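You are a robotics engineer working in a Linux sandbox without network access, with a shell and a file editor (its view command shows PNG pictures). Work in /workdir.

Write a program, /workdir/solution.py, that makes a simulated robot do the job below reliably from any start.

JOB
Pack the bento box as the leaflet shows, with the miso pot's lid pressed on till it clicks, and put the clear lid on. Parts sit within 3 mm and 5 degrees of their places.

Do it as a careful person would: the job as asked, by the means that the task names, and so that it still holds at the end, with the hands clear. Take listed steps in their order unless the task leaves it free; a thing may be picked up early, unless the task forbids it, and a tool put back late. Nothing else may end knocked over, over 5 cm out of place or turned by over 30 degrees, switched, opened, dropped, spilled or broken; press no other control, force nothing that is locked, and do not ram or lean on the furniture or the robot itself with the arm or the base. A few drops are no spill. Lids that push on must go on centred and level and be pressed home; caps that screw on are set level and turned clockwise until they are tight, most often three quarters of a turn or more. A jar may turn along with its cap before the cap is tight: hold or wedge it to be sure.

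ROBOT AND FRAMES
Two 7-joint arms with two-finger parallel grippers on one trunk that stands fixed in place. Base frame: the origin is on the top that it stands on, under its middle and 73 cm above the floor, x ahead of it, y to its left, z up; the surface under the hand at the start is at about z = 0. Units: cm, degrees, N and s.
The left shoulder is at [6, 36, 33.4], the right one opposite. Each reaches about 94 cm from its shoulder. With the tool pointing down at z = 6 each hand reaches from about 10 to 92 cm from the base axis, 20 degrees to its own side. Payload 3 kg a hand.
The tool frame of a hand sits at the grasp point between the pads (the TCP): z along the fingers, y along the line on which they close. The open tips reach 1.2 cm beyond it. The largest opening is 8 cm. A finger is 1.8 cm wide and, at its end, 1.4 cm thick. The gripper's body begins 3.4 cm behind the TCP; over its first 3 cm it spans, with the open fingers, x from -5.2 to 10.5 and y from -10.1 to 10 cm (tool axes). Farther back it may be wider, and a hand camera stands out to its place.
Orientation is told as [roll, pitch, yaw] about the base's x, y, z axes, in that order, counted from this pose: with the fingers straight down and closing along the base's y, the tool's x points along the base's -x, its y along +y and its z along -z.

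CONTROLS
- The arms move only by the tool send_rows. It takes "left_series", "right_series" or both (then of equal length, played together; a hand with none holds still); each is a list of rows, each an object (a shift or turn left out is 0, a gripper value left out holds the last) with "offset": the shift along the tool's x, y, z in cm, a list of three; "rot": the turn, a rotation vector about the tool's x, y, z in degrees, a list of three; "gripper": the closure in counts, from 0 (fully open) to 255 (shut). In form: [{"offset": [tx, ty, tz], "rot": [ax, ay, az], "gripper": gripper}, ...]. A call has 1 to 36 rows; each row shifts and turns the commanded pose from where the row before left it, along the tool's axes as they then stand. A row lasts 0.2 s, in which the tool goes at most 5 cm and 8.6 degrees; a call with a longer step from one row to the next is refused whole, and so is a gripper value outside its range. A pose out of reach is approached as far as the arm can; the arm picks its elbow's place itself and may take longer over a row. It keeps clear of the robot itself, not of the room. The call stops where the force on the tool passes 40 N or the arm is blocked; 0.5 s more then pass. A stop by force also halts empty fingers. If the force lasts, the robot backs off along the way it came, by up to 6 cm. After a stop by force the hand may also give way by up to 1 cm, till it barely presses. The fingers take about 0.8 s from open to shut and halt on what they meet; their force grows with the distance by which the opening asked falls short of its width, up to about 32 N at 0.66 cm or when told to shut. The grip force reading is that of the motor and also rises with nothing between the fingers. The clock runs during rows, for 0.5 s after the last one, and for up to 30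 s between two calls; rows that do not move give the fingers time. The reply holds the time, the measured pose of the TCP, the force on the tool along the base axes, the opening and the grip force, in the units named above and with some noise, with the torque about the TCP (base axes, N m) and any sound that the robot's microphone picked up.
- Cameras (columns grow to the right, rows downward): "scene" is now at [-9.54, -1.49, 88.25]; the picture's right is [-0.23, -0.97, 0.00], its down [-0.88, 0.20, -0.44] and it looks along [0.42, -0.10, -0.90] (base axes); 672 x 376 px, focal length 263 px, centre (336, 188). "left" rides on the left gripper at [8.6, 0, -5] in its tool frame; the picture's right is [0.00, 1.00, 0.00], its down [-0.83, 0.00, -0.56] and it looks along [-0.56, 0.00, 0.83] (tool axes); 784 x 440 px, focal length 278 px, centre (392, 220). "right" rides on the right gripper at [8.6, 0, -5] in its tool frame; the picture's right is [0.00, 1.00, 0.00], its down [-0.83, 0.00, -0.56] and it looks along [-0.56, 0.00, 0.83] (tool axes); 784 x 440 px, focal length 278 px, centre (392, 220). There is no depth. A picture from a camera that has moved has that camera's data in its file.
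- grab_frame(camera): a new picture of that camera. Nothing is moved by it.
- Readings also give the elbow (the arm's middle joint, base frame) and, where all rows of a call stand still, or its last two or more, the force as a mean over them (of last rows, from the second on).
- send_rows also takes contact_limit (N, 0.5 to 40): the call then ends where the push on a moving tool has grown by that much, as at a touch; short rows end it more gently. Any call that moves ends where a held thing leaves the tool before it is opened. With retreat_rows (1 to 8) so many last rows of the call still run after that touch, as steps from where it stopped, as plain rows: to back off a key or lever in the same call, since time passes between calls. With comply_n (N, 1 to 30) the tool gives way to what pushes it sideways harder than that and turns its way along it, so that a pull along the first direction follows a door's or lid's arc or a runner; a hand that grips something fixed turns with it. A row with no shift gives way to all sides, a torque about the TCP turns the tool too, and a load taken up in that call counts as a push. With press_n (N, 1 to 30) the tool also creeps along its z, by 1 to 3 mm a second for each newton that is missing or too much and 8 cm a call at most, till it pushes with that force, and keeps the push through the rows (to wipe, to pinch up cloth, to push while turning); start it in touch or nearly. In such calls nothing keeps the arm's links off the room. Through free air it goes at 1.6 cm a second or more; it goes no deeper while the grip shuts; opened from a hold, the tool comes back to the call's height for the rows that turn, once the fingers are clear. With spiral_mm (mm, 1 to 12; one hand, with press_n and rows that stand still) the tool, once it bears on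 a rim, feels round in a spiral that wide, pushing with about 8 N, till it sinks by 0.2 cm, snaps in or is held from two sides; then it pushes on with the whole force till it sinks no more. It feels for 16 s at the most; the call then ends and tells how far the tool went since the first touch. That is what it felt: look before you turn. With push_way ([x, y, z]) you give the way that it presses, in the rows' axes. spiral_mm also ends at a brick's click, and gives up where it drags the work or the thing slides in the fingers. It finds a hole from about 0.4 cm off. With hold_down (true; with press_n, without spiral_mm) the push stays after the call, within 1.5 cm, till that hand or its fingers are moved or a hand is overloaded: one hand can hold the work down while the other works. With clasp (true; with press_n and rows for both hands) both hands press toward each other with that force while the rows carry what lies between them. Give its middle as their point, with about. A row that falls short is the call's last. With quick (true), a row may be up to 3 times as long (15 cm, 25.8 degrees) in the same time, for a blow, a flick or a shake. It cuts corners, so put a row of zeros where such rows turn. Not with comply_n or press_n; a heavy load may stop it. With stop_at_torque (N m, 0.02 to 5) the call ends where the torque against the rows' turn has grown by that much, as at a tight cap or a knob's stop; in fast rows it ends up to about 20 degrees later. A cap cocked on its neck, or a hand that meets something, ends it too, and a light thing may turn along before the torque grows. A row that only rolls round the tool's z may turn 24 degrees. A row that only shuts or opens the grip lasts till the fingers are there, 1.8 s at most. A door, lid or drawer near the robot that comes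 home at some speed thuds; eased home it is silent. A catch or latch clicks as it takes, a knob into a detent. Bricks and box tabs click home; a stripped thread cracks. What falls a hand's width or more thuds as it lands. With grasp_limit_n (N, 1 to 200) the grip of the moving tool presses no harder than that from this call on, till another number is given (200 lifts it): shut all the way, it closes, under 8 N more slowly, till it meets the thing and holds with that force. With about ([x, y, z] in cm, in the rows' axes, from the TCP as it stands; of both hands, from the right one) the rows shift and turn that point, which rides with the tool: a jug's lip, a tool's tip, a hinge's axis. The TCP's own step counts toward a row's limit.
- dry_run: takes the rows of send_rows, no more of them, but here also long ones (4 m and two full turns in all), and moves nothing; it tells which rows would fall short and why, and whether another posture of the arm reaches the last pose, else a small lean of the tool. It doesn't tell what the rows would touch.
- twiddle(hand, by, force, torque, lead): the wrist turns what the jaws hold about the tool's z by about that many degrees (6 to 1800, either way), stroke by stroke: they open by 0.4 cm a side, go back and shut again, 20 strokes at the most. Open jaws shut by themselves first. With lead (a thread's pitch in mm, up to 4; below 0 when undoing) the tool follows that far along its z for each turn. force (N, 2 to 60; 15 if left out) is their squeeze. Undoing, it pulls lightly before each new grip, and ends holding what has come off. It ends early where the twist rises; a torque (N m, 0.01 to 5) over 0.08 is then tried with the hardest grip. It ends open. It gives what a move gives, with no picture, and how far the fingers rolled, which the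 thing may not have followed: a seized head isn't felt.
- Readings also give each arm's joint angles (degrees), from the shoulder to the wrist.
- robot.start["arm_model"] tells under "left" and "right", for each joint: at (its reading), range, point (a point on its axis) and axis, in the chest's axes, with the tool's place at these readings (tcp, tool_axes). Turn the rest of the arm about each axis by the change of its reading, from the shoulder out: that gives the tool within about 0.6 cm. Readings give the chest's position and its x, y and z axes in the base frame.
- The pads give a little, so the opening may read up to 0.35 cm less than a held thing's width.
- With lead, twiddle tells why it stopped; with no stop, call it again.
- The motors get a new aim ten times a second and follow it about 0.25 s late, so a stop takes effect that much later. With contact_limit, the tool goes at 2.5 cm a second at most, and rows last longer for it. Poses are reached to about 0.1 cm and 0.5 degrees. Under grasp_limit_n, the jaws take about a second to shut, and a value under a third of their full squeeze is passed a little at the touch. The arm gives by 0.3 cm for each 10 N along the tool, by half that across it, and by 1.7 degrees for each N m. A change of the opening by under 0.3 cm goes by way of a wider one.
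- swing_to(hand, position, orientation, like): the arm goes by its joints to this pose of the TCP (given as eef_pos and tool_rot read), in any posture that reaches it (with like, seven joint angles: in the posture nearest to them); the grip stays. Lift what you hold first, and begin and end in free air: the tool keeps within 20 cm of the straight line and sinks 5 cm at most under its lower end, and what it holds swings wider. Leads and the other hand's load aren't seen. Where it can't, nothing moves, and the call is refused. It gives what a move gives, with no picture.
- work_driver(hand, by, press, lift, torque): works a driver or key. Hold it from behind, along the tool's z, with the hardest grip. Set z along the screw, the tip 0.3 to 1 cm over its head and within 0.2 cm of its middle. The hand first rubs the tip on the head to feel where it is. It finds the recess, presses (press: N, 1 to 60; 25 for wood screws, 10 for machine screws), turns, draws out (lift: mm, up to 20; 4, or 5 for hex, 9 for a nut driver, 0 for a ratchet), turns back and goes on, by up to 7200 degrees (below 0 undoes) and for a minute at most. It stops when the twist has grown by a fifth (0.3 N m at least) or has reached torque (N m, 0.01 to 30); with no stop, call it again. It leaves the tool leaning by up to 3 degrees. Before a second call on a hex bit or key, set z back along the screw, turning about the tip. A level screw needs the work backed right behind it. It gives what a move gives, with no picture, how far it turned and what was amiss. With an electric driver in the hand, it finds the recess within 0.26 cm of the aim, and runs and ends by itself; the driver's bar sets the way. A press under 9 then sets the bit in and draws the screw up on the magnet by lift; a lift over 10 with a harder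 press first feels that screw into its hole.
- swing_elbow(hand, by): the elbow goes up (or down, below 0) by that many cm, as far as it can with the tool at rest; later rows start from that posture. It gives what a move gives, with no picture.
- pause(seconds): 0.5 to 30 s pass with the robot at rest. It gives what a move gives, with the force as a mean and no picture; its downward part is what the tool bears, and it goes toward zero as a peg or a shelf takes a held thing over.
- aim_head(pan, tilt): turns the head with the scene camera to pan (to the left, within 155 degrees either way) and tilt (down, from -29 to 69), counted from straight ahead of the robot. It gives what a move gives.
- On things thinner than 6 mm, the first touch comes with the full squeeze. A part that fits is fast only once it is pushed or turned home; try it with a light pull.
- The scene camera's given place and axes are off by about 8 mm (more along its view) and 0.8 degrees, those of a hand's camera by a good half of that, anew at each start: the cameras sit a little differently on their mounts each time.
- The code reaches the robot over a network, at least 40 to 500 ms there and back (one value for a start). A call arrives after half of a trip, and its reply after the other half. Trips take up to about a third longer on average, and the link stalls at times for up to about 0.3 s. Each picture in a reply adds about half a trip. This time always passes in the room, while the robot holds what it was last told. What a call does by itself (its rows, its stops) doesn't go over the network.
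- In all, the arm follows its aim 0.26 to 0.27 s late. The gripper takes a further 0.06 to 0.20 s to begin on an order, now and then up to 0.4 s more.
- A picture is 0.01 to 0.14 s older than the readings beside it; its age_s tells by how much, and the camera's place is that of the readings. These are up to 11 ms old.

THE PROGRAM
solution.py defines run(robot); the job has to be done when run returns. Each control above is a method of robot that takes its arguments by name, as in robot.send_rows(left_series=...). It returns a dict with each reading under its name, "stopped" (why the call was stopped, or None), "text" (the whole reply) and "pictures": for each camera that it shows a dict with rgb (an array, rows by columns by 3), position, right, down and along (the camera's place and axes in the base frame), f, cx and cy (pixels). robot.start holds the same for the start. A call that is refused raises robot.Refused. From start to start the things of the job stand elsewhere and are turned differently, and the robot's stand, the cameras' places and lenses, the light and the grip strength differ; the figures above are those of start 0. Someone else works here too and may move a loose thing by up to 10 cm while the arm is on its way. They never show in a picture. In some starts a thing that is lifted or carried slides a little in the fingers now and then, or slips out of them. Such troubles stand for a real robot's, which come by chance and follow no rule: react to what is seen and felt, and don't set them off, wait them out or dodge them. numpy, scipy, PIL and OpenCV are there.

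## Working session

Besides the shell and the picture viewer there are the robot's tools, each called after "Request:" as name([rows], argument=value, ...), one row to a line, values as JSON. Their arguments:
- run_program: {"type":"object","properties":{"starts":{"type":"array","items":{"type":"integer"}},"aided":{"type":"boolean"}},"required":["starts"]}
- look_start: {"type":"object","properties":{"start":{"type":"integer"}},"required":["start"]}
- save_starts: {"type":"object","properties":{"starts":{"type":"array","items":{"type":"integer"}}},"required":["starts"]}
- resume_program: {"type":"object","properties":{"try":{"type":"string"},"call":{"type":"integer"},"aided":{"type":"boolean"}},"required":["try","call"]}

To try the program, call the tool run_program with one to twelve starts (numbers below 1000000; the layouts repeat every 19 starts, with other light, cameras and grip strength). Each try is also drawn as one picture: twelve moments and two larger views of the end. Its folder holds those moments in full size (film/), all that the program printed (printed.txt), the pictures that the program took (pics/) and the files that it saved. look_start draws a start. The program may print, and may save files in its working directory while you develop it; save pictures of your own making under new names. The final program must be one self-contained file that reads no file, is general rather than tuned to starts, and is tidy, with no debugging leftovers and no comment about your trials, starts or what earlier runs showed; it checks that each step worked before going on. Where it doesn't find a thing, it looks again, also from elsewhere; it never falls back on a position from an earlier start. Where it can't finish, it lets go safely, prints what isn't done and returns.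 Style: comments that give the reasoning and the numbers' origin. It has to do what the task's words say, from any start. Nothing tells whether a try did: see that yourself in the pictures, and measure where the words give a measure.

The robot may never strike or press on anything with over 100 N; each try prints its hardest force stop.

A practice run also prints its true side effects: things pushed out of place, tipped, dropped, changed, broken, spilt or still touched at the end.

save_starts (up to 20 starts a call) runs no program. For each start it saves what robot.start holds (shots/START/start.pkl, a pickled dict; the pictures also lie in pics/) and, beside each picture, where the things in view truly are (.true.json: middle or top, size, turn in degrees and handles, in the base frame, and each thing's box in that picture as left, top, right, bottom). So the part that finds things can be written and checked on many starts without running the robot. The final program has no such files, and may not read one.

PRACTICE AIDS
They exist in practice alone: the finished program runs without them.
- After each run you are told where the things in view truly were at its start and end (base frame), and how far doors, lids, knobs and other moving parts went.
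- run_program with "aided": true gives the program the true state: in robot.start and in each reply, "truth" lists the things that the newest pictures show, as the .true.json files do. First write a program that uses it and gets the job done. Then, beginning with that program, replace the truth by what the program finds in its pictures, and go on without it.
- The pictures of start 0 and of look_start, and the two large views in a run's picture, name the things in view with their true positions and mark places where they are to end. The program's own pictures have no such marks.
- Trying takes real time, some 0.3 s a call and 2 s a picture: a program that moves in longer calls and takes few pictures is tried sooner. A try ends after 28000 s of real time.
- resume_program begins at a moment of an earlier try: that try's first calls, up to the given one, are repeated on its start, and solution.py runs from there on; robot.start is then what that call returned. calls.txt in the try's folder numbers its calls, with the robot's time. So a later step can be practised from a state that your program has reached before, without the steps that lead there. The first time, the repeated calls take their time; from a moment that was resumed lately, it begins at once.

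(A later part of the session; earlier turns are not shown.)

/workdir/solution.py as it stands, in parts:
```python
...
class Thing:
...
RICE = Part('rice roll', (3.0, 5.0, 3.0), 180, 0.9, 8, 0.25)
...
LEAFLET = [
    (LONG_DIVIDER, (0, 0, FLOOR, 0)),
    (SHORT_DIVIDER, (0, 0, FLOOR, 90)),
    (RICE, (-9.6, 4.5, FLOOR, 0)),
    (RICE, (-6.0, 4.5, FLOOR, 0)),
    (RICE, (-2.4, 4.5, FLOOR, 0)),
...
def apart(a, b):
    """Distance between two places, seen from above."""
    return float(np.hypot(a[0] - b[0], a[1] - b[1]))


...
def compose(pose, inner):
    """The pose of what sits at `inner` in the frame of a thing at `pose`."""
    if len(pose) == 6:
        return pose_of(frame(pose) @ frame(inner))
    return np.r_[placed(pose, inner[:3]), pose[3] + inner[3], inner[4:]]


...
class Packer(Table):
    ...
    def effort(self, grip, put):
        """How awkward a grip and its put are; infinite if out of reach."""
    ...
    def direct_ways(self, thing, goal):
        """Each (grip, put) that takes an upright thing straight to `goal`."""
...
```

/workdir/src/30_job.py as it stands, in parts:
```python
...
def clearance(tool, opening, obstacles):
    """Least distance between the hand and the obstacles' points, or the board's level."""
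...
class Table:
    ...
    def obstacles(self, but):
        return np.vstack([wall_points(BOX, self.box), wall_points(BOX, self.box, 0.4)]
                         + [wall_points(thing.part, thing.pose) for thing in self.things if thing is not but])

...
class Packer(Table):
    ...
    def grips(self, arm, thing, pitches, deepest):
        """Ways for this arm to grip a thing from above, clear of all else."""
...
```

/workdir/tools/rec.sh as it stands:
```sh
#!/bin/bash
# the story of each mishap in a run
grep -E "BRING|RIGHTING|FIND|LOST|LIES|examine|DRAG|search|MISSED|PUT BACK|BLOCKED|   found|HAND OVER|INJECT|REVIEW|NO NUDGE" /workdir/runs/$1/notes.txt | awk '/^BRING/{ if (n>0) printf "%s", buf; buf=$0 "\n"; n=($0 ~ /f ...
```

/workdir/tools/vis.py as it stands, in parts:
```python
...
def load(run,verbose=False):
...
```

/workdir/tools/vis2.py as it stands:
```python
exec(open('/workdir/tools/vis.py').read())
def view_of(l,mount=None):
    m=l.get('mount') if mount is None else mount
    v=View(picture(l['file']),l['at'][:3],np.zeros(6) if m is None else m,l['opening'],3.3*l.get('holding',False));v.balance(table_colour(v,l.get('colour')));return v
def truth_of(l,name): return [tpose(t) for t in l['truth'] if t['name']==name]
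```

```bash
cd /workdir && tools/rec.sh 041_start29 170 | grep -v "FIND" | sed -E 's/ put \[.*\]//' | head -90
```

```text
BRING rice roll [ 36.99 29.34 0.8 -83.8 ] right [36.99 29.34 4.1 96.2 0. 0. ] 6.40
 LOST [33.9 20.44 9.35 96.4 -0.2 -0.2 ] 3.41
 examine rice roll 0.73 [36.14 25.48 2.18] [ 90.72 -2.02 -10.98] tilt 11 true [36.0, 25.5, 2.3] yaw -84 tilt 0
 examine rice roll 0.76 [36.05 25.46 2.11] [-85. 2.06 -6.55] tilt 7 true [36.0, 25.5, 2.3] yaw -84 tilt 0
 LIES [ 35.87 25.5 0.62 -85. 2.06 -6.55] tilt 7
BRING rice roll [ 35.87 25.5 0.62 -85. 2.06 -6.55] right fetch
RIGHTING right [36.04 25.47 2.01 5.05 1.55 2.06] 4.60 end tilt 0
 examine rice roll 0.83 [40.54 21. 1.5 ] [98.99 0.9 -0.24] tilt 1 true [40.5, 21.0, 1.5] yaw -81 tilt 0
 LIES [40.46 21.06 -0. 99.02] tilt 0
REVIEW
BRING rice roll [40.46 21.06 -0. 99.02] right fetch
RIGHTING right [40.46 21.06 3.3 9.02 0. 0. ] 4.40 end tilt 0
BRING rice roll [40.29 18.01 0. 98.85] right fetch
RIGHTING right [40.29 18.01 3.3 8.85 0. 0. ] 4.40 end tilt 0
BRING omelette slice [ 28.16 34.88 0.8 -84.33] right [28.16 34.88 3.65 95.67 0. 0. ] 6.20
 LOST [28.08 34.96 6.69 96.3 -0.3 -0.1 ] 3.41
 examine omelette slice 0.80 [28.22 34.94 1.9 ] [-81.78 0.38 -6.01] tilt 6 true [28.2, 34.9, 2.0] yaw -85 tilt 0
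 LIES [ 28.28 34.95 0.8 -84.93] tilt 0
REVIEW
BRING omelette slice [ 28.28 34.95 0.8 -84.93] right [28.28 34.95 3.65 95.07 0. 0. ] 6.20
 LOST [28.18 34.94 8.46 95. -0.2 -0.2 ] 3.10
 examine omelette slice 0.82 [28.69 35.57 1.9 ] [99.33 1.8 3.62] tilt 4 true [28.7, 35.6, 2.0] yaw -81 tilt 0
 LIES [28.73 35.59 0.8 99.14] tilt 0
REVIEW
BRING omelette slice [28.73 35.59 0.8 99.14] right [28.73 35.59 3.65 99.14 0. 0. ] 6.20
 LOST [28.64 35.56 8.94 99.3 0.1 0. ] 3.20
 examine omelette slice 0.87 [24.49 34.85 1.9 ] [-77.28 3.05 0.83] tilt 3 true [24.6, 34.9, 2.0] yaw -79 tilt 0
 examine omelette slice 0.94 [24.66 34.97 1.83] [101.44 -4.65 -8.94] tilt 10 true [24.6, 34.9, 2.0] yaw -79 tilt 0
 LIES [ 24.55 34.86 0.8 101.16] tilt 0
REVIEW
BRING omelette slice [ 24.55 34.86 0.8 101.16] right fetch
RIGHTING right [ 24.55 34.86 3.65 191.16 0. 0. ] 4.60 end tilt 0
BRING meatball [ 27.39 41.6 0.8 -90. ] right fetch
RIGHTING right [ 27.32 41.36 3.19 75. -18. 0. ] 4.50 end tilt 9
 LOST [ 27.24 41.53 6.89 74.9 -18. 0.2 ] 1.32
 examine meatball 0.66 [21.7 43.48 1.36] [-90. 0. 0.] tilt 0 true [22.4, 42.9, 2.0] yaw -167 tilt 133
 examine meatball 0.71 [21.5 43.51 1.33] [-90. 0. 0.] tilt 0 true [22.4, 42.9, 2.0] yaw -167 tilt 133
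 LIES [ 22.4 42.96 0.8 -145.5 ] tilt 0
REVIEW
BRING meatball [ 22.4 42.96 0.8 -145.5 ] right fetch
RIGHTING left [22.92 43. 2.97 4.5 40. 0. ] 4.50 end tilt 0
BRING cherry tomato [ 19.91 40.99 0.8 -90. ] right fetch
RIGHTING left [20.4 41.12 2.87 15. 40. 0. ] 4.30 end tilt 0
BRING sushi roll [ 21.5 27.74 0.8 -83.82] right fetch
RIGHTING right [ 21.5 27.74 3. 156.18 0. 0. ] 4.50 end tilt 0
BRING sushi roll [ 20.57 34.12 0.8 -83.59] right fetch
RIGHTING right [ 20.81 34.08 2.94 171.41 -18. 0. ] 4.50 end tilt 0
BRING sushi roll [ 40.5 21. 0. -82.54] right [40.5 21. 2.2 97.46 0. 0. ] 4.50
 INJECT sushi roll [ 33.94 11.46 9.81 96.9 39.9 -11.8 ]
 LOST [ 30.62 6.67 9.98 97. 45.1 -13.3 ] 4.04
 examine sushi roll 0.72 [35.76 10.8 4.41] [ 19.18 28.17 -39.37] tilt 47 true [35.7, 10.9, 4.3] yaw -29 tilt 48
 examine sushi roll 0.80 [35.69 10.88 4.25] [ 15.36 25.02 -46.31] tilt 51 true [35.7, 10.9, 4.3] yaw -29 tilt 48
 LIES [ 35.57 9.88 3.44 15.36 25.02 -46.31] tilt 51
BRING sushi roll [ 35.57 9.88 3.44 15.36 25.02 -46.31] right fetch
RIGHTING right [ 35.86 11.42 5.14 102.56 28.92 15.84] 4.70 end tilt 10
 MISSED [ 0.03 -0.03 0.02 0.14 -0.22 -0.24] 3.79
 examine sushi roll 0.77 [35.4 10.77 4.29] [-104.02 -41.81 3.37] tilt 42 true [35.4, 10.8, 4.2] yaw -26 tilt 46
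 LIES [ 35.27 9.91 3.32 -104.02 -41.81 3.37] tilt 42
BRING sushi roll [ 35.27 9.91 3.32 -104.02 -41.81 3.37] right fetch
RIGHTING right [35.54 10.79 5.33 89.62 1.35 7.48] 4.70 end tilt 5
 MISSED [ 0.03 0.04 -0.01 0.58 -0.05 0.02] 3.84
 examine sushi roll 0.75 [35.12 10.75 4.25] [-156.4 -23.02 34.5 ] tilt 41 true [35.1, 10.8, 4.2] yaw -24 tilt 45
 LIES [ 35.03 9.91 3.26 -156.4 -23.02 34.5 ] tilt 41
BRING sushi roll [ 35.03 9.91 3.26 -156.4 -23.02 34.5 ] right fetch
RIGHTING right [35.2 10.76 5.3 89.23 0.46 4.48] 4.70 end tilt 12
 MISSED [ 0.05 0.07 0.07 -0.13 0.14 -0.28] 3.85
 examine sushi roll 0.76 [34.88 10.95 4.06] [167.01 8.1 42.17] tilt 43 true [34.8, 11.0, 3.9] yaw -24 tilt 45
 LIES [ 34.81 10.07 3.11 167.01 8.1 42.17] tilt 43
BRING sushi roll [ 34.81 10.07 3.11 167.01 8.1 42.17] right fetch
RIGHTING right [34.91 10.99 4.91 88.17 2.75 2.06] 4.70 end tilt 8
 MISSED [-0. -0.02 0.01 0.13 0.05 -0.16] 3.80
 examine sushi roll 0.78 [34.51 10.95 3.82] [ 2.77 0.29 -48.25] tilt 48 true [34.6, 11.0, 3.8] yaw -25 tilt 45
 LIES [ 34.55 9.98 2.96 2.77 0.29 -48.25] tilt 48
BRING sushi roll [ 34.55 9.98 2.96 2.77 0.29 -48.25] right fetch
RIGHTING right [34.51 11.01 4.87 92.79 3.25 0.29] 4.70 end tilt 10
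 LOST [ 35.45 29.92 3.19 8.3 -35.1 0.2 ] 0.01
 examine sushi roll 0.14 [28.12 21.64 3.33] [ 96.72 -13.4 -40.06] tilt 42 true [34.4, 12.2, 2.0] yaw 2 tilt 90
 search 0.86 [34.38 11.35 1.84] true [34.4, 12.2, 2.0] yaw 2 tilt 90
 examine sushi roll 0.74 [34.53 12.13 2.04] [-175.15 -1.43 -85.11] tilt 85 true [34.4, 12.2, 2.0] yaw 2 tilt 90
 LIES [ 34.42 13.42 1.93 -175.15 -1.43 -85.11] tilt 85
BRING sushi roll [ 34.42 13.42 1.93 -175.15 -1.43 -85.11] right fetch
 DRAG sushi roll [34.53 12.13 2.04] [-1. -1.73] 90
 examine sushi roll 0.80 [33.92 11.35 2. ] [-166.58 70.95 -71.22] tilt 84 true [33.9, 11.4, 2.0] yaw -3 tilt 90
 LIES [ 34.02 12.64 1.86 -166.58 70.95 -71.22] tilt 84
BRING sushi roll [ 34.02 12.64 1.86 -166.58 70.95 -71.22] right fetch
 DRAG sushi roll [33.92 11.35 2. ] [0.35 1.97] 0
 examine sushi roll 0.81 [34.24 13.56 2. ] [ -0.73 11.89 -84.17] tilt 84 true [34.2, 13.5, 2.0] yaw -3 tilt 90
 LIES [34.28 14.85 2.13 -0.73 11.89 95.83] tilt 96
BRING sushi roll [34.28 14.85 2.13 -0.73 11.89 95.83] right fetch
RIGHTING right [ 34.44 13.27 2.99 85.93 -15.48 12.35] 4.70 end tilt 30
```

```bash
cd /workdir && tools/rec.sh 041_start34 170 | grep -v "FIND" | sed -E 's/ put \[.*\]//' | head -56; echo; tools/rec.sh 041_start33 170 | grep -v "FIND" | sed -E 's/ put \[.*\]//' | sed -n '5,200p' | grep -vE "^BRING.*fetch" | head -60
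```

```text
BRING long divider [ 49.57 -38.57 1. -84.58] right [ 49.57 -38.57 4.3 95.42 0. 0. ] 1.80
 INJECT long divider [35.93 -9.86 9.18 89.9 0.3 -0.1 ]
 LOST [33.66 -5.2 9.2 88.8 0.4 -0.2 ] 1.39
 examine long divider 0.60 [35.36 -6. 3.37] [-90.14 -13.55 87.33] tilt 87 true [35.3, -6.0, 3.5] yaw -90 tilt 90
 LIES [ 37.25 -6.02 3.28 -90.14 -13.55 87.33] tilt 87
 DRAG long divider [35.36 -6. 3.37] [-1.88 0.68] 90
 examine long divider 0.57 [33.46 -5.24 3.23] [-90.04 -13.07 90.15] tilt 90 true [33.5, -5.3, 3.4] yaw -90 tilt 90
 LIES [ 35.36 -5.24 3.23 -90.04 -13.07 90.15] tilt 90
BRING long divider [ 35.36 -5.24 3.23 -90.04 -13.07 90.15] right [33.46 1.72 2.23 89.96 13.07 -0.15] 5.40 rescue
 HAND OVER [-0.02 0.02 0.01 -0.2 -0.2 0.3 ] 0.38 [-0.1 -0.7 0.71] [-0.04 0.02 0.08 0. 0.1 0.3 ]
REVIEW
BRING rice roll [ 42.27 32.12 0.8 -87.96] right [42.27 32.12 4.1 92.04 0. 0. ] 6.40
 INJECT rice roll [37.97 10.39 9.32 88.9 -0.3 -0.2 ]
 LOST [36.78 4.65 9.2 88.4 -0.3 -0.2 ] 5.93
 examine rice roll 0.72 [37.93 8.41 4.99] [-101.68 28.16 5.28] tilt 29 true [37.8, 8.2, 5.0] yaw -100 tilt 0
 examine rice roll 0.70 [37.88 8.23 5.04] [-100.92 17.02 5.76] tilt 18 true [37.8, 8.2, 5.0] yaw -100 tilt 0
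 LIES [ 38.11 8.63 3.61 -100.92 17.02 5.76] tilt 18
BRING rice roll [ 38.11 8.63 3.61 -100.92 17.02 5.76] right fetch
RIGHTING right [37.8 8.22 5.88 77.59 -2.09 -5.51] 6.60 end tilt 0
 examine rice roll 0.68 [42.03 18.88 2.17] [86.17 -2.09 3.06] tilt 4 true [42.0, 18.8, 2.3] yaw -93 tilt 0
 LIES [42.07 18.87 0.8 87.29] tilt 0
REVIEW
BRING omelette slice [ 34.25 25.51 0.8 -85.93] right [34.25 25.51 3.65 94.07 0. 0. ] 6.20
 LOST [34.27 25.3 9.13 90.7 -0.2 -0.1 ] 2.06
 examine omelette slice 0.84 [35.76 25.85 1.95] [-97.91 2.01 2.14] tilt 3 true [35.7, 25.8, 2.0] yaw -98 tilt 0
 LIES [ 35.73 25.85 0.8 -98.1 ] tilt 0
REVIEW
BRING cherry tomato [ 26.84 32.06 0.8 -90. ] right [ 26.84 32.06 3.15 120. 0. 0. ] 4.30
 INJECT cherry tomato [ 33.52 10.79 9.99 101.6 8.6 -2.6 ]
 LOST [34.38 4.8 9.96 96.4 8.9 -3. ] 3.71
 examine cherry tomato 0.81 [33.2 8.34 4.56] [-90. 0. 0.] tilt 0 true [33.1, 8.3, 4.5] yaw -151 tilt 83
 examine cherry tomato 0.87 [33.22 8.41 4.47] [-90. 0. 0.] tilt 0 true [33.1, 8.3, 4.5] yaw -151 tilt 83
 LIES [ 33.22 8.41 3.17 -90. 0. 0. ] tilt 0
BRING cherry tomato [ 33.18 8.4 3.17 -89.99 0. 0. ] right fetch
RIGHTING right [ 33.18 8.4 4.37 105.01 0. 0. ] 4.50 end tilt 0
 LOST [ 34.51 17.95 2.03 103.4 0. 0.1 ] 0.00
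 examine cherry tomato 0.36 [28.7 8.49 1.38] [-90. 0. 0.] tilt 0 true [33.5, 7.6, 3.8] yaw 44 tilt 122
 search 0.91 [33.49 6.63 2.04] true [33.5, 7.6, 3.8] yaw 44 tilt 122
 examine cherry tomato 0.86 [33.59 7.62 3.86] [-90. 0. 0.] tilt 0 true [33.5, 7.6, 3.8] yaw 44 tilt 122
 LIES [ 33.59 7.62 2.56 -90. 0. 0. ] tilt 0
BRING cherry tomato [ 33.59 7.61 2.56 -90.04 0. 0. ] right fetch
RIGHTING right [33.59 7.61 4.91 89.96 0. 0. ] 4.50 end tilt 0
 LOST [34.47 17.99 3.08 87.6 -0.1 0.4 ] 0.02
 examine cherry tomato 0.30 [28.86 8.48 1.16] [-90. 0. 0.] tilt 0 true [33.7, 7.9, 1.8] yaw 27 tilt 124
 search 0.88 [33.73 7.54 1.36] true [33.7, 7.9, 1.8] yaw 27 tilt 124
 examine cherry tomato 0.74 [33.87 7.85 2.11] [-90. 0. 0.] tilt 0 true [33.7, 7.9, 1.8] yaw 27 tilt 124
 LIES [ 33.75 7.88 0.5 -115.78] tilt 0
BRING cherry tomato [ 33.75 7.88 0.5 -115.79] right fetch
 DRAG cherry tomato [33.75 7.88 1.8 ] [0.35 1.97] -45
 NO NUDGE [33.76 7.83 5.53 42.7 -0.4 0.1 ]
 examine cherry tomato 0.85 [33.84 7.9 1.89] [-90. 0. 0.] tilt 0 true [33.8, 7.8, 1.8] yaw 27 tilt 124
 LIES [ 33.84 7.92 0.5 -66.66] tilt 0
BRING cherry tomato [ 33.86 7.91 0.5 -66.68] right fetch
 DRAG cherry tomato [33.86 7.91 1.8 ] [-0.35 1.97] -45
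 NO NUDGE [33.99 7.93 5.52 42.6 0.2 -0.2 ]
 examine cherry tomato 0.84 [33.82 7.86 1.96] [-90. 0. 0.] tilt 0 true [33.8, 7.8, 1.8] yaw 27 tilt 124

REVIEW
BRING omelette slice [ 26.47 27.03 0.8 -85.37] right [26.47 27.03 3.65 94.63 0. 0. ] 6.20
 INJECT omelette slice [26.11 17.14 10.29 89.4 32.8 8.9 ]
 LOST [24.76 12.19 10.38 92. 36.4 10.1 ] 5.75
 examine omelette slice 0.90 [20.17 11.04 1.57] [-164.98 -85.91 74.3 ] tilt 89 true [20.2, 11.1, 1.6] yaw 51 tilt 90
 examine omelette slice 0.98 [20.21 11.09 1.54] [-61.99 -87.77 -29.44] tilt 88 true [20.2, 11.1, 1.6] yaw 51 tilt 90
 LIES [ 20.18 9.89 1.5 -61.99 -87.77 -29.44] tilt 88
RIGHTING right [20.21 11.04 1.46 89.3 33.05 1.31] 6.40 end tilt 27
 examine omelette slice 0.99 [43.34 24.77 1.16] [-82.87 2.62 -2.33] tilt 4 true [43.4, 24.8, 1.2] yaw 97 tilt 180
 LIES [ 43.34 24.76 2.4 -83.65 0. 180. ] tilt 180
RIGHTING right [ 43.04 24.72 1.72 6.35 -30. -0. ] 4.80 end tilt 95
 examine omelette slice 0.90 [33.08 19.55 3.14] [97.4 -2.27 89.8 ] tilt 90 true [33.1, 19.5, 3.2] yaw 98 tilt 90
 LIES [ 34.27 19.7 3.15 97.4 -2.27 -90.2 ] tilt 90
RIGHTING right [ 32.56 19.44 4.05 6.08 -30.18 2.62] 4.80 end tilt 10
 examine omelette slice 0.99 [42.4 19.47 1.17] [99.51 0.36 0.9 ] tilt 1 true [42.4, 19.5, 1.2] yaw -81 tilt 0
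 LIES [42.34 19.49 0. 99.4 ] tilt 0
REVIEW
RIGHTING right [ 20.21 34.05 3.04 165. -25. 0. ] 4.30 end tilt 0
RIGHTING right [ 19.4 27.39 2.98 148.27 -10. 0. ] 4.50 end tilt 0
BRING sushi roll [ 42. 19.5 0. -81.56] left [ 42. 19.5 2.2 -81.56 0. 0. ] 4.50
 INJECT sushi roll [ 35.53 9.68 8.41 -81.6 0.4 0. ]
 LOST [ 32.1 4.79 8.24 -81.6 0.5 0.1 ] 4.08
 examine sushi roll 0.90 [35.18 8.92 1.23] [-20.38 -0.37 -0.64] tilt 1 true [35.2, 8.9, 1.3] yaw -83 tilt 0
 examine sushi roll 0.87 [35.17 8.93 1.26] [-5.02 -0.99 0.62] tilt 1 true [35.2, 8.9, 1.3] yaw -83 tilt 0
 LIES [ 35.17 8.9 -0. -82.65] tilt 0
REVIEW
REVIEW
RIGHTING right [35.17 8.9 2.2 22.35 0. 0. ] 4.50 end tilt 0
 examine sushi roll 0.88 [35.16 8.93 1.23] [-65.69 1.36 -1.05] tilt 2 true [35.2, 8.9, 1.3] yaw -83 tilt 0
 LIES [ 35.14 8.89 -0. -83.92] tilt 0
RIGHTING right [35.14 8.89 2.2 36.08 0. 0. ] 4.50 end tilt 0
 examine sushi roll 0.86 [35.14 8.92 1.23] [40.47 0.43 3.48] tilt 4 true [35.2, 8.9, 1.3] yaw -83 tilt 0
 LIES [ 35.16 8.91 -0. -85.57] tilt 0
RIGHTING right [35.16 8.91 2.2 34.43 0. 0. ] 4.50 end tilt 0
 examine sushi roll 0.87 [35.14 8.92 1.22] [98.39 -3.99 1.36] tilt 4 true [35.2, 8.9, 1.3] yaw -83 tilt 0
 LIES [ 35.13 8.91 -0. 274.13] tilt 0
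RIGHTING right [35.13 8.91 2.2 34.13 0. 0. ] 4.50 end tilt 0
 examine sushi roll 0.86 [35.12 8.92 1.26] [155.26 -2.92 -1.87] tilt 3 true [35.2, 8.9, 1.3] yaw -83 tilt 0
 LIES [ 35.13 8.91 -0. -84.1 ] tilt 0
RIGHTING right [35.13 8.91 2.2 35.9 0. 0. ] 4.50 end tilt 0
 examine sushi roll 0.87 [35.14 8.93 1.23] [173.56 -3.67 -1.91] tilt 4 true [35.2, 8.9, 1.3] yaw -83 tilt 0
 LIES [ 35.14 8.9 -0. 275.47] tilt 0
RIGHTING right [35.14 8.9 2.2 35.47 0. 0. ] 4.50 end tilt 0
 examine sushi roll 0.87 [35.16 8.92 1.28] [-126.84 2.43 -0.94] tilt 3 true [35.2, 8.9, 1.3] yaw -83 tilt 0
 LIES [ 35.12 8.85 0. -86.18] tilt 0
RIGHTING right [35.12 8.85 2.2 33.82 0. 0. ] 4.50 end tilt 0
BRING miso pot [ 40.5 -10.43 0. -90. ] left [ 40.5 -10.43 2.2 -45. 0. 0. ] 4.20
 INJECT miso pot [ 40.58 -10.49 8.42 -44.9 -0.2 -0.2 ]
 LOST [ 35.32 -11.4 9.92 -55.5 -16.7 -3.9 ] 3.70
 examine miso pot 0.70 [ 41.51 -11.62 1.32] [10.81 0.5 0.26] tilt 1 true [41.5, -11.6, 1.3] yaw -102 tilt 0
 examine miso pot 0.81 [ 41.53 -11.59 1.35] [73.13 -1.38 -0.83] tilt 2 true [41.5, -11.6, 1.3] yaw -102 tilt 0
 LIES [ 41.53 -11.59 0. 71.48] tilt 0
REVIEW
```

```bash
cd /workdir && grep -nE -A7 "^RIGHTING right \[ *33\.(18|59)" runs/041_start34/notes.txt | cut -c1-200; c=$(grep -B3 -E "^RIGHTING right \[ *33\.18" runs/041_start34/notes.txt | grep -oE "call [0-9]+" | tail -1 | cut -d' ' -f2); awk -v c=$c '$1>c && $1<c+14' runs/041_start34/trace.txt | sed -E 's/ J \[.*\]//; s/ +/ /g' | cut -c1-260; cat tools/drops.py | head -60
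```

```text
386:RIGHTING right [ 33.18   8.4    4.37 105.01   0.     0.  ] 4.50 put [ 34.5   18.     2.   103.39  -0.     0.  ] end tilt 0
387-   shut [ 0.04  0.02  0.37 -0.01  0.1   0.2 ] 3.47
388-   down [ 0.01 -0.05  0.03  0.01  0.    0.1 ]
389-   [pic 137 call 514 t 955 lost]
390-   LOST [ 34.51  17.95   2.03 103.4    0.     0.1 ] 0.00
391-   FIND cherry tomato
392-   [pic 138 call 517 t 960 locate_box]
393-   box [ 0.37  0.13  0.   -0.9 ] 0.71 err [ 0.02  0.06 -0.   -0.51]
--
420:RIGHTING right [33.59  7.61  4.91 89.96  0.    0.  ] 4.50 put [34.5  18.    3.15 87.46 -0.    0.  ] end tilt 0
421-   shut [-0.03  0.08 -0.05 -0.16 -0.4  -0.3 ] 3.13
422-   down [-0.03 -0.01 -0.07  0.14 -0.1   0.4 ]
423-   [pic 151 call 556 t 1042 lost]
424-   LOST [34.47 17.99  3.08 87.6  -0.1   0.4 ] 0.02
425-   FIND cherry tomato
426-   [pic 152 call 559 t 1046 locate_box]
427-   box [0.16 0.05 0.   0.01] 0.61 err [-0.02  0.01 -0.   -0.53]
501 dry_run right fetch/choose/can_follow every row is in reach
502 t929 send_ r take/hover/travel n12 at [ 33. 8.4 10. 105.1 -0.1 -0.2] e [-0.19 0.04 0.04 0.09 -0.1 -0.2 ] o4.48 F [-0.3 0.1 0. ] 
503 t932 send_ r take/close_on/feel_to n6 at [ 33.3 8.4 7.3 105.1 -0.1 -0.2] e [-0.11 0.03 -0.01 0.18 -0.2 -0.4 ] o4.48 F [ 0.4 -0.7 -0.2] 
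504 t932 send_ r take/close_on/trim n1 at [ 33.2 8.4 7.3 105.1 0.2 0.3] e [-0.1 0.02 -0.08 0.24 0.04 -0.03] o4.48 F [-0.5 -0.7 0. ] 
505 t935 send_ r take/close_on/feel_to n6 at [ 33.2 8.4 4.8 105.1 0.2 0.2] e [-0.03 0.03 0.3 0.33 0.24 0.17] o4.48 F [0. 0.6 0.7] stopped in row 6 (right hand): the force on the tool changed by as much as was asked; the commanded pose now lies on the row's lin
506 t936 send_ r take/close_on/trim n1 at [ 33.3 8.4 4.7 105.1 0.2 0.2] e [0.08 0. 0.24 0.06 0.13 0.13] o4.51 F [ 0.7 -0.3 0.8] stopped in row 1 (right hand): the force on the tool changed by as much as was asked; the commanded pose now lies on the row's line,
507 t942 send_ r take/close_on/shut n1 at [ 33.2 8.4 4.7 105. 0.1 0.2] e [-0.06 0.01 0. -0.1 -0.1 0. ] o3.47 F [ 0.8 -0.3 -0.1] 
508 t945 send_ r bring/fetch/lift n10 at [ 33.2 8.4 9.6 105. 0. -0.1] e [-0.08 -0.02 0.09 -0.1 -0.2 -0.3 ] o1.12 F [-0.8 -0.1 0. ] 
509 t947 send_ r bring/fetch/travel n7 at [ 34.5 18. 9.6 103.5 -0.1 -0.2] e [ 0. 0.01 0.06 0.11 -0.1 -0.2 ] o0.00 F [0. 0. 0.] 
510 t951 send_ r fetch/set_down/feel_to n15 at [ 34.5 18. 2.2 103. -0.1 -0.3] e [-0.04 0.03 -0.1 -0.28 -0.2 -0.5 ] o0.00 F [-0.3 -0.5 0.1] 
511 t952 send_ r fetch/set_down/trim n1 at [ 34.5 18. 2.4 103.3 0.1 0.1] e [ 0.01 0.04 -0.04 -0.23 -0.07 -0.3 ] o0.00 F [0.3 0.3 1. ] 
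512 t954 send_ r fetch/set_down/feel_to n2 at [ 34.4 18. 2.1 103.4 0.1 0.1] e [-0.06 0.06 0.04 -0.22 0.04 -0.2 ] o0.00 F [ 0.1 0.3 -0.4] 
513 t955 send_ r fetch/set_down/trim n1 at [ 34.5 18. 2. 103.4 0. 0.1] e [-0.02 0.01 0.04 -0.21 0. -0.13] o0.00 F [-1.5 0.6 0.2] 
exec(open('/workdir/tools/vis2.py').read())
import glob,os
def drops(pattern):
    out=[]
    for d in sorted(glob.glob('/workdir/runs/'+pattern)):
        r=os.path.basename(d);L=runlog(r)
        for i,l in enumerate(L):
            if l['tag'].startswith('search:') and i+4<len(L) and L[i+4]['tag'].startswith('round:'):
                name=l['tag'][7:];known=[p for n,p in l['things'] if n==name]
                c=[t for t in L[i+1]['truth'] if t['name']==name and all(apart(t['centre'],p)>1 for p in known)]
                cam=view_of(L[i+1]).position if 0 else L[i+1]['at'][:3]+tool_axes(*L[i+1]['at'][3:])@CAMERA_MOUNT
                t=min(c,key=lambda t:apart(t['centre'],cam)) if c else None
                out.append(dict(run=r,i=i,name=name,search=l,round=L[i+1:i+5],truth=t,spot=np.array(t['centre']) if t else np.r_[cam[:2],1]))
    return out
def crops(d,half=4.0,size=150,extra=None):
    ims=[]
    for l in d['round']:
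        v=view_of(l);u=v.project(d['spot']);h=int(half*v.focal/np.linalg.norm(v.position-d['spot']));k=size/(2*h)
        im=np.clip(v.rgb*200,0,255).astype(np.uint8)[:,:,::-1]
        M=np.array([[k,0,size/2-k*u[0]],[0,k,size/2-k*u[1]]]);im=cv2.warpAffine(im,M,(size,size),flags=cv2.INTER_CUBIC)
        if extra is not None:
            for p in extra(v): cv2.circle(im,tuple(np.round(M@np.r_[p,1]).astype(int)),0,(255,0,255),-1)
        ims.append(im)
    im=np.hstack(ims)
    cv2.putText(im,'%s %d %s'%(d['run'][4:].replace('start',''),d['i'],'t%d'%d['truth']['tilt'] if d['truth'] else ''),(2,12),0,0.42,(0,255,255),1)
    return im
def sheet(ims,cols=2,name='view/a.png'):
    ims=ims+[0*ims[0]]*(-len(ims)%cols)
    cv2.imwrite('/workdir/'+name,np.vstack([np.hstack(ims[i:i+cols]) for i in range(0,len(ims),cols)]))
def known_of(l):
    K=[Thing(BOX,l['box'])]
    for n,p in l['things']:
        part=PARTS[n];c=[t for t in l['truth'] if t['name']==n and apart(t['centre'],p)<1.5]
        if c and c[0]['tilt']<5: p=tpose(c[0])
        K.append(Thing(part,p))
    return K
def centre(part,pose): return placed(pose,[0,0,part.size[2]/2])
def mesh_px(v,part,pose):
    out=[]
    for rings,_ in SOLIDS[part]:
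        P=rings.reshape(-1,3)
        if part.size[0]<10:
            Q,_=outline(v,pose,P);out.append(v.project(placed(pose,Q)));out.append(v.project(placed(pose,rings[-3])))
        else: out.append(v.project(placed(pose,P)))
    return np.vstack(out)
import re
def known_all(run,l):
    m=[x for x in open('/workdir/runs/'+run+'/notes.txt') if x.startswith('leaflet')][-1]
    return known_of(l)+[Thing(SHEET,np.array(re.search(r'\[(.*?)\]',m)[1].split(),float))]
```

```bash
cd /workdir && tools/rec.sh 041_start35 170 | grep -v "FIND" | sed -E 's/ put \[.*\]//' | grep -vE "^BRING.*fetch" | sed -n '14,50p'; echo; tools/rec.sh 041_start36 170 | grep -v "FIND" | sed -E 's/ put \[.*\]//' | grep -vE "^BRING.*fetch|LOST|REVIEW" | sed -n '19,95p'
```

```text
 examine rice roll 0.68 [36.1 28.73 2.17] [-148.47 -5.77 -1.51] tilt 6 true [36.1, 28.7, 2.3] yaw 11 tilt 90
 LIES [ 36.14 28.72 0.8 -147.64] tilt 0
REVIEW
RIGHTING right [ 36.14 28.72 4.1 122.36 0. 0. ] 4.40 end tilt 0
BRING meatball [ 32.51 32.68 0.8 -90. ] right [32.51 32.68 3.56 90. 0. 0. ] 4.50
 INJECT meatball [35.08 -4.42 8.91 94.5 -0.1 -0.2 ]
 LOST [ 35.47 -10. 8.87 95.5 -0.3 -0.2 ] 4.01
 examine meatball 0.72 [35.35 -6.1 2.38] [-90. 0. 0.] tilt 0 true [35.4, -6.2, 2.4] yaw -175 tilt 79
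 examine meatball 0.56 [35.26 -6.02 2.28] [-90. 0. 0.] tilt 0 true [35.4, -6.2, 2.4] yaw -175 tilt 79
 LIES [ 35.59 -6.16 0.5 -73.78] tilt 0
BRING meatball [ 35.59 -6.19 0.5 -73.89] right [35.49 -6.19 4. 91.11 0. 0. ] 4.50
 LOST [35.49 -6.22 4.57 91.6 -0.1 0.2 ] 2.04
 examine meatball 0.54 [35.51 -6.09 2.24] [-90. 0. 0.] tilt 0 true [35.6, -6.2, 2.4] yaw -174 tilt 79
 LIES [ 35.84 -6.18 0.5 -99.9 ] tilt 0
BRING meatball [ 35.8 -6.2 0.5 -99.9] right [ 35.64 -6.32 4. 125.1 0. 0. ] 4.50
 examine meatball 0.54 [35.38 -6.03 2.15] [-90. 0. 0.] tilt 0 true [35.6, -6.2, 2.4] yaw -174 tilt 79
 LIES [ 35.38 -6.03 0.75 -90. 0. 0. ] tilt 0
 DRAG meatball [35.37 -5.98 2.15] [1.53 1.29] -45
 examine meatball 0.57 [36.52 -5.44 2.36] [-90. 0. 0.] tilt 0 true [36.6, -5.5, 2.4] yaw -166 tilt 67
 LIES [ 36.85 -5.48 0.5 -105.35] tilt 0
 DRAG meatball [36.79 -5.49 1.9 ] [-2. 0.] 90
 NO NUDGE [ 36.8 -5.41 5.09 185.5 0.1 -0.2 ]
 examine meatball 0.58 [36.52 -5.35 2.17] [-90. 0. 0.] tilt 0 true [36.6, -5.5, 2.4] yaw -166 tilt 67
 LIES [ 36.79 -5.48 0.5 -80.49] tilt 0
 DRAG meatball [36.77 -5.49 1.9 ] [-2. 0.] 90
 NO NUDGE [ 36.79 -5.6 5.08 185.6 -0.1 0.3 ]
 examine meatball 0.58 [36.47 -5.36 2.19] [-90. 0. 0.] tilt 0 true [36.6, -5.5, 2.4] yaw -166 tilt 67
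 LIES [ 36.81 -5.47 0.5 -80.48] tilt 0
 DRAG meatball [36.79 -5.49 1.9 ] [-2. 0.] 90
 examine meatball 0.68 [35.27 -5.39 2.28] [-90. 0. 0.] tilt 0 true [35.4, -5.5, 2.5] yaw -153 tilt 70
 LIES [ 35.59 -5.42 0.5 -84.27] tilt 0
BRING meatball [ 35.56 -5.47 0.5 -84.33] right [35.36 -5.49 4. 95.67 0. 0. ] 4.50
REVIEW
 NO NUDGE [35.92 -5.56 4.24 95.4 0.1 0. ]
REVIEW
RIGHTING right [ 19.01 25.92 2.98 143.03 -10. 0. ] 4.50 end tilt 0
RIGHTING right [ 22.59 31.33 3. 161.29 0. 0. ] 4.50 end tilt 0

 examine rice roll 0.73 [32.69 20.64 2.16] [75.57 -7.56 -2.85] tilt 8 true [32.6, 20.6, 2.3] yaw -104 tilt 0
 LIES [32.67 20.52 0.8 75.66] tilt 0
BRING omelette slice [ 28.61 17.53 0.8 -103.01] right [28.61 17.53 3.65 76.99 0. 0. ] 6.20
 INJECT omelette slice [28.12 10.94 10.3 78.9 31.5 -8.9 ]
 examine omelette slice 0.93 [30.12 0.87 2.35] [-147.02 48.03 19.89] tilt 51 true [30.1, 0.9, 2.5] yaw 31 tilt 130
 examine omelette slice 0.93 [30.06 0.87 2.35] [ 32.24 -48.04 -18.93] tilt 51 true [30.1, 0.9, 2.5] yaw 31 tilt 130
 LIES [ 30.98 0.99 1.59 32.24 -48.04 -18.93] tilt 51
 DRAG omelette slice [30.06 0.87 2.35] [0.35 1.97] 0
 examine omelette slice 0.91 [30.74 1.29 1.56] [-160.49 9.08 -8.68] tilt 13 true [30.7, 1.3, 1.6] yaw 21 tilt 169
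 LIES [ 30.62 1.05 2.73 -160.49 9.08 171.32] tilt 167
RIGHTING right [ 30.44 1.84 2.14 100.12 45.57 -13.03] 4.80 end tilt 90
 examine omelette slice 0.73 [28.47 10.61 3.07] [ 89.04 -6.32 -87.28] tilt 87 true [28.5, 10.5, 3.2] yaw 90 tilt 90
 LIES [ 29.67 10.6 3.01 89.04 -6.32 -87.28] tilt 87
RIGHTING right [ 28.51 10.62 2.97 -3.54 -22.13 6.82] 4.80 end tilt 21
 examine omelette slice 0.89 [39.72 8.94 1.17] [87.9 -3.54 1.24] tilt 4 true [39.7, 8.9, 1.2] yaw -92 tilt 0
 LIES [39.7 8.91 -0. 87.84] tilt 0
BRING orange side cup [ 45.36 -10.71 0. -90. ] right [ 45.36 -10.71 2.75 45. 0. 0. ] 6.15
 INJECT orange side cup [ 39.34 -17.77 10.34 69.9 36.8 -4.5 ]
 examine orange side cup 0.86 [ 37.13 -23.24 2.7 ] [101.73 16.44 -78.34] tilt 79 true [37.1, -23.2, 2.6] yaw -97 tilt 79
 LIES [ 38.15 -23.09 2.5 101.73 16.44 -78.34] tilt 79
 DRAG orange side cup [ 37.13 -23.24 2.7 ] [-1.53 1.29] 90
 examine orange side cup 0.85 [ 37.58 -22.28 2.76] [133.05 50.46 -45.25] tilt 63 true [37.5, -22.3, 2.7] yaw -100 tilt 63
 LIES [ 38.51 -22.18 2.29 133.05 50.46 -45.25] tilt 63
 DRAG orange side cup [ 37.58 -22.28 2.76] [-1.88 0.68] 90
 examine orange side cup 0.93 [ 37.52 -22.3 2.76] [-16.43 -59.78 20.75] tilt 62 true [37.5, -22.3, 2.7] yaw -101 tilt 62
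 LIES [ 38.43 -22.19 2.27 -16.43 -59.78 20.75] tilt 62
 DRAG orange side cup [ 37.52 -22.3 2.76] [-1.88 0.68] 90
 examine orange side cup 0.84 [ 36.73 -23.19 2.64] [-60.27 -62.18 68.45] tilt 80 true [36.7, -23.2, 2.6] yaw -94 tilt 79
 LIES [ 37.75 -23.01 2.46 -60.27 -62.18 68.45] tilt 80
 DRAG orange side cup [ 36.73 -23.19 2.64] [-1. 1.73] 90
 examine orange side cup 0.84 [ 37.21 -22.13 2.53] [-55.38 -37.84 49.95] tilt 59 true [37.3, -22.1, 2.7] yaw -102 tilt 54
 LIES [ 38.11 -22.02 1.99 -55.38 -37.84 49.95] tilt 59
 DRAG orange side cup [ 37.21 -22.13 2.53] [-1.88 0.68] 90
 examine orange side cup 0.91 [ 37.37 -21.33 2.73] [ 76.09 -10.62 -47.59] tilt 48 true [37.3, -21.3, 2.7] yaw -99 tilt 49
 LIES [ 38.16 -21.39 2.03 76.09 -10.62 -47.59] tilt 48
RIGHTING right [ 37.35 -21.28 3.02 6.72 -2.34 -11.73] 5.75 end tilt 0
 examine orange side cup 0.90 [39.07 5.82 0.98] [78.46 1.95 -0.72] tilt 2 true [39.0, 5.9, 1.0] yaw -38 tilt 0
 LIES [39.08 5.87 0. 80.36] tilt 0
BRING meatball [ 24.66 22.55 0.8 -90. ] right [24.66 22.55 3.56 90. 0. 0. ] 4.50
 examine meatball 0.02 [23.28 3.32 1.2 ] [-90. 0. 0.] tilt 0 true [20.5, -3.5, 1.4] yaw 159 tilt 114
 search 0.86 [20.63 -3.57 1.32] true [20.5, -3.5, 1.4] yaw 159 tilt 114
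 examine meatball 0.71 [20.65 -3.42 1.5 ] [-90. 0. 0.] tilt 0 true [20.5, -3.5, 1.4] yaw 159 tilt 114
 LIES [ 20.6 -3.45 0. -93.25] tilt 0
BRING meatball [ 20.6 -3.45 0. -93.25] right [20.6 -3.45 2.45 86.75 0. 0. ] 4.50
 MISSED [-0. 0.01 -0.01 -0.25 0.2 0.1 ] 3.51
 examine meatball 0.71 [20.43 -3.34 1.3 ] [-90. 0. 0.] tilt 0 true [20.3, -3.5, 1.4] yaw 159 tilt 114
 LIES [ 20.4 -3.4 -0. -93.4] tilt 0
BRING meatball [ 20.4 -3.4 -0. -93.4] right [20.4 -3.4 2.45 86.6 0. 0. ] 4.50
 MISSED [-0.06 0.02 0. 0.1 -0.1 0.1 ] 3.51
 examine meatball 0.71 [20.19 -3.39 1.5 ] [-90. 0. 0.] tilt 0 true [20.0, -3.5, 1.4] yaw 158 tilt 114
 LIES [ 20.08 -3.38 0. -87.51] tilt 0
BRING meatball [ 20.08 -3.38 0. -87.51] right [20.08 -3.38 2.45 92.49 0. 0. ] 4.50
 MISSED [ 0.04 -0.02 0. -0.29 0.3 0. ] 3.53
 examine meatball 0.68 [20.04 -3.39 1.49] [-90. 0. 0.] tilt 0 true [19.8, -3.5, 1.4] yaw 156 tilt 114
 LIES [ 19.92 -3.4 -0. -39.32] tilt 0
BRING meatball [ 19.92 -3.4 -0. -39.32] right [19.92 -3.4 2.45 95.68 0. 0. ] 4.50
 MISSED [ 0.1 0.02 0.03 -0.08 0. -0.1 ] 3.59
 examine meatball 0.71 [19.9 -3.42 1.49] [-90. 0. 0.] tilt 0 true [19.7, -3.5, 1.4] yaw 155 tilt 114
 LIES [ 19.81 -3.42 0. -99.62] tilt 0
RIGHTING right [14.64 11.35 3. 78.11 0. 0. ] 4.50 end tilt 0
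BRING sushi roll [ 25.5 9. 0.8 -90.4] left [ 25.5 9. 3. -90.4 0. 0. ] 4.50
 INJECT sushi roll [ 25.75 -3.57 8.48 -89.7 0.3 0.1 ]
 examine sushi roll 0.64 [26.44 -3.04 4.3 ] [-99.69 18.92 -2.87] tilt 19 true [26.4, -3.5, 4.2] yaw -135 tilt 9
 examine sushi roll 0.75 [26.45 -3.3 4.29] [-146.55 5.43 7.16] tilt 9 true [26.4, -3.5, 4.2] yaw -135 tilt 9
 LIES [ 26.65 -3.37 3. -146.55 5.43 7.16] tilt 9
RIGHTING right [ 26.45 -3.3 4.19 -12. 1.11 -1.19] 4.70 end tilt 0
 MISSED [ 0.05 0.04 -0.04 -0.2 -0.01 -0.11] 3.70
 examine sushi roll 0.75 [26.42 -3.61 4.23] [149.97 -0.17 -1.33] tilt 1 true [26.5, -3.7, 4.2] yaw -136 tilt 0
 LIES [ 26.43 -3.58 2.93 149.97 -0.17 -1.33] tilt 1
RIGHTING right [ 26.42 -3.61 4.53 -15.03 -0.18 1.33] 4.70 end tilt 0
 MISSED [-0.01 0.07 0.14 0.03 -0.02 0.17] 3.71
 examine sushi roll 0.75 [26.45 -3.9 4.14] [-162.94 3.29 3.22] tilt 5 true [26.4, -3.9, 4.2] yaw -136 tilt 1
 LIES [ 26.55 -3.95 2.85 -162.94 3.29 3.22] tilt 5
RIGHTING right [ 26.46 -3.9 4.44 -13.09 0.54 -1.14] 4.70 end tilt 0
 MISSED [ 0.01 0.05 0.02 0.09 -0.24 0.24] 3.71
 examine sushi roll 0.75 [26.45 -4.15 4.24] [33.32 -1.94 -2.32] tilt 3 true [26.4, -4.2, 4.2] yaw -135 tilt 0
 LIES [26.52 -4.17 2.94 33.32 -1.94 -2.32] tilt 3
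```

```bash
cd /workdir && cat > /tmp/slips.py <<'E'
import glob,re,numpy as np,os
out=[];carries={}
for d in sorted(glob.glob('/workdir/runs/0[2-4]*_start*')):
    if not os.path.exists(d+'/notes.txt'): continue
    inj=False;o=None;n=0;k=0
    for l in open(d+'/notes.txt'):
        if l.startswith('BRING'):
            name=l[6:].split(' [')[0];v=re.findall(r'\[(.*?)\]',l);o=[np.array(x.split(),float) for x in v];inj=False
        if l.startswith('RIGHTING'): v=re.findall(r'\[(.*?)\]',l);o=[o[0]]+[np.array(x.split(),float) for x in v];inj=False
        if 'shut [' in l: n+=1
        if 'INJECT' in l: inj=True
        if 'LOST' in l and not inj and o and len(o)>2:
            m=re.search(r'\[(.*?)\] *([\d.]+)?',l)
            if not m: continue
            a=np.array(m[1].split(),float);k+=1
            out.append((os.path.basename(d),name,round(np.hypot(*(a[:2]-o[1][:2])),1),round(np.hypot(*(a[:2]-o[2][:2])),1),round(a[2]-o[1][2],1),m[2]))
    carries[os.path.basename(d)]=(n,k)
print(len(out),sum(n for n,k in carries.values()))
print(sorted([(float(x[2]),float(x[3])) for x in out]))
from collections import Counter
print(Counter(x[1] for x in out))
S={}
for r,(n,k) in carries.items(): s=int(r.split('start')[1]);S[s]=np.add(S.get(s,(0,0)),(n,k))
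print({s:tuple(map(int,v)) for s,v in sorted(S.items())})
E
python3 /tmp/slips.py
```

```text
49 1135
[(0.0, 5.3), (0.0, 11.7), (0.0, 32.3), (0.0, 33.4), (0.1, 10.1), (0.1, 12.9), (0.1, 14.9), (0.1, 16.7), (0.1, 22.9), (0.1, 25.2), (0.1, 26.1), (0.1, 26.2), (0.1, 26.8), (0.1, 31.3), (0.2, 22.5), (0.2, 22.9), (0.2, 24.5), (0.2, 27.1), (0.2, 39.8), (0.2, 45.3), (0.3, 32.4), (0.6, 0.1), (7.7, 4.6), (7.7, 18.5), (7.9, 22.4), (8.4, 14.7), (9.4, 4.8), (9.6, 0.1), (10.0, 13.7), (10.4, 0.0), (10.6, 16.2), (10.6, 21.1), (12.0, 10.9), (13.0, 8.8), (14.0, 32.5), (14.2, 0.1), (14.5, 0.0), (15.7, 18.4), (16.7, 16.4), (16.8, 0.3), (17.4, 25.8), (18.1, 13.7), (18.5, 24.6), (18.9, 0.1), (21.1, 0.1), (21.6, 14.9), (24.4, 8.1), (24.5, 6.4), (46.2, 9.6)]
Counter({'sushi roll': 9, 'rice roll': 9, 'omelette slice': 8, 'meatball': 6, 'pot lid': 4, 'miso pot': 3, 'green side cup': 2, 'long divider': 2, 'bento lid': 2, 'cherry tomato': 2, 'orange side cup': 1, 'short divider': 1})
{0: (22, 1), 2: (17, 2), 3: (3, 0), 4: (7, 0), 5: (16, 1), 6: (26, 3), 7: (20, 0), 8: (23, 0), 9: (21, 1), 10: (20, 0), 11: (17, 0), 12: (10, 0), 13: (23, 1), 14: (19, 1), 15: (6, 0), 16: (18, 0), 17: (4, 1), 18: (16, 0), 19: (17, 0), 20: (37, 2), 21: (32, 0), 22: (32, 0), 23: (40, 4), 24: (21, 2), 25: (59, 0), 26: (32, 0), 27: (35, 1), 28: (32, 0), 29: (71, 6), 30: (42, 4), 31: (36, 2), 32: (19, 0), 33: (27, 2), 34: (36, 5), 35: (41, 2), 36: (52, 5), 37: (18, 0), 40: (16, 0), 41: (16, 0), 42: (18, 0), 43: (12, 0), 44: (11, 1), 45: (13, 0), 46: (13, 1), 47: (16, 0), 48: (17, 0), 49: (17, 0), 100: (19, 1)}
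```

```bash
cd /workdir && grep -nE -B1 -A3 "^RIGHTING right \[ *(36.04|40.46|40.29)" runs/041_start29/notes.txt | grep -E "RIGHT|pic" | cut -c1-170; cat > /tmp/t.py <<'E'
import runpy,numpy as np,pickle,os,re,glob
os.chdir('/tmp')
M=runpy.run_path('/workdir/solution.py');globals().update(M)
class R: start=pickle.load(open(glob.glob('/workdir/shots/*/start.pkl')[0],'rb'))
run='/workdir/runs/041_start29'
L=pickle.load(open(run+'/log.pkl','rb'));PARTS={p.name:p for p,_ in LEAFLET}
l=[l for l in L if l['tag']=='free_spots'][1]
P=Packer(R);P.box=l['box'];P.things=[Thing(PARTS[n],p) for n,p in l['things']];P.arm=P.arms['right']
m=[x for x in open(run+'/notes.txt') if x.startswith('leaflet')][-1]
for a in P.arms.values(): a.leaflet=np.array(re.search(r'\[(.*?)\]',m)[1].split(),float)
goal=compose(P.box,np.array([-9.6,4.5,.5,0]))
for t in P.things: print(t.part.name,t.pose)
t=[t for t in P.things if t.part is RICE and apart(t.pose,[40.4,21])<1][0];P.things.remove(t)
for s in ([40.5,21,0,P.box[3]],t.pose,[40.29,18.01,0,98.85],[40.5,18,0,P.box[3]]):
    print(s,[(w[0].arm.side,w[0].tool,w[0].opening,round(P.effort(*w))) for w in P.direct_ways(Thing(RICE,np.array(s,float)),goal) if P.effort(*w)<1e9])
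E
python3 /tmp/t.py
```

```text
93-   [pic 30 call 111 t 190 free_spots]
94:RIGHTING right [36.04 25.47  2.01  5.05  1.55  2.06] 4.60 put [40.51 21.    1.34  7.4  -5.    0.  ] end tilt 0
111-   [pic 37 call 136 t 232 free_spots]
112:RIGHTING right [40.46 21.06  3.3   9.02  0.    0.  ] 4.40 put [ 37.5  -13.5    3.24   7.42  -0.     0.  ] end tilt 0
113-   [pic 38 call 139 t 236 sight]
116-   [pic 39 call 141 t 239 free_spots]
117:RIGHTING right [40.29 18.01  3.3   8.85  0.    0.  ] 4.40 put [ 43.5  -12.     3.24   7.42  -0.     0.  ] end tilt 0
118-   [pic 40 call 144 t 243 sight]
bento lid [ 23.19 -26.65   0.   -95.83]
pot lid [ 46.87  -3.09   0.   -90.  ]
green side cup [ 46.35  19.33   0.   -90.  ]
orange side cup [ 46.24  10.03   0.   -90.  ]
omelette slice [ 28.16  34.88   0.8  -84.33]
omelette slice [ 28.86  28.44   0.8  -86.38]
sushi roll [ 21.6   27.69   0.8  -82.83]
sushi roll [ 20.93  34.13   0.8  -83.27]
rice roll [ 36.34  35.76   0.8  -84.85]
rice roll [40.46 21.06 -0.   99.02]
rice roll [ 35.68  42.21   0.8  -85.24]
miso pot [ 44.35   2.81   0.   -90.  ]
long divider [ 29.11   5.85   0.5  -82.58]
short divider [  29.11    5.85    0.5  -172.58]
cherry tomato [ 20.27  40.76   0.8  -90.  ]
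meatball [ 27.51  41.58   0.8  -90.  ]
[40.5, 21, 0, np.float64(-82.58188124741987)] []
[40.46 21.06 -0.   99.02] []
[40.29, 18.01, 0, 98.85] []
[40.5, 18, 0, np.float64(-82.58188124741987)] []
```

```bash
cd /workdir && cat >> /tmp/t.py <<'E'
for s in ([40.5,21,0,P.box[3]],[40.4,21,0,P.box[3]],[40.3,21,0,P.box[3]]):
    t=Thing(RICE,np.array(s,float));ob=P.obstacles(t)
    tool=np.r_[s[:2],3.3,s[3]+180,0,0];print([round(clearance(tool,5+sp,ob),2) for sp in (1.4,.8,.45)],[(g.arm.side,g.tool[3],g.opening) for a in P.arms.values() for g in P.grips(a,t,(0,),.9)])
print([ (n,p) for n,p in [l for l in L if l['tag']=='free_spots'][0]['things'] if n.startswith('green')], [l for l in L if l['tag']=='free_spots'][0]['box'])
E
python3 /tmp/t.py | tail -4
```

```text
[np.float64(-0.0), np.float64(-0.0), np.float64(0.03)] [('right', np.float64(7.418118752580128), 4.4), ('right', np.float64(187.41811875258014), 4.4), ('left', np.float64(7.418118752580128), 4.4), ('left', np.float64(-172.58188124741986), 4.4)]
[np.float64(-0.0), np.float64(-0.0), np.float64(0.08)] [('right', np.float64(7.418118752580128), 4.4), ('right', np.float64(187.41811875258014), 4.4), ('left', np.float64(7.418118752580128), 4.4), ('left', np.float64(-172.58188124741986), 4.4)]
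[np.float64(-0.0), np.float64(0.05), np.float64(0.1)] [('right', np.float64(7.418118752580128), 4.4), ('right', np.float64(187.41811875258014), 4.4), ('left', np.float64(7.4181187525801136), 4.4), ('left', np.float64(-172.58188124741983), 4.4)]
[('green side cup', array([ 46.46,  19.24,   0.  , -90.  ]))] [ 29.14   5.85   0.   -82.6 ]
```

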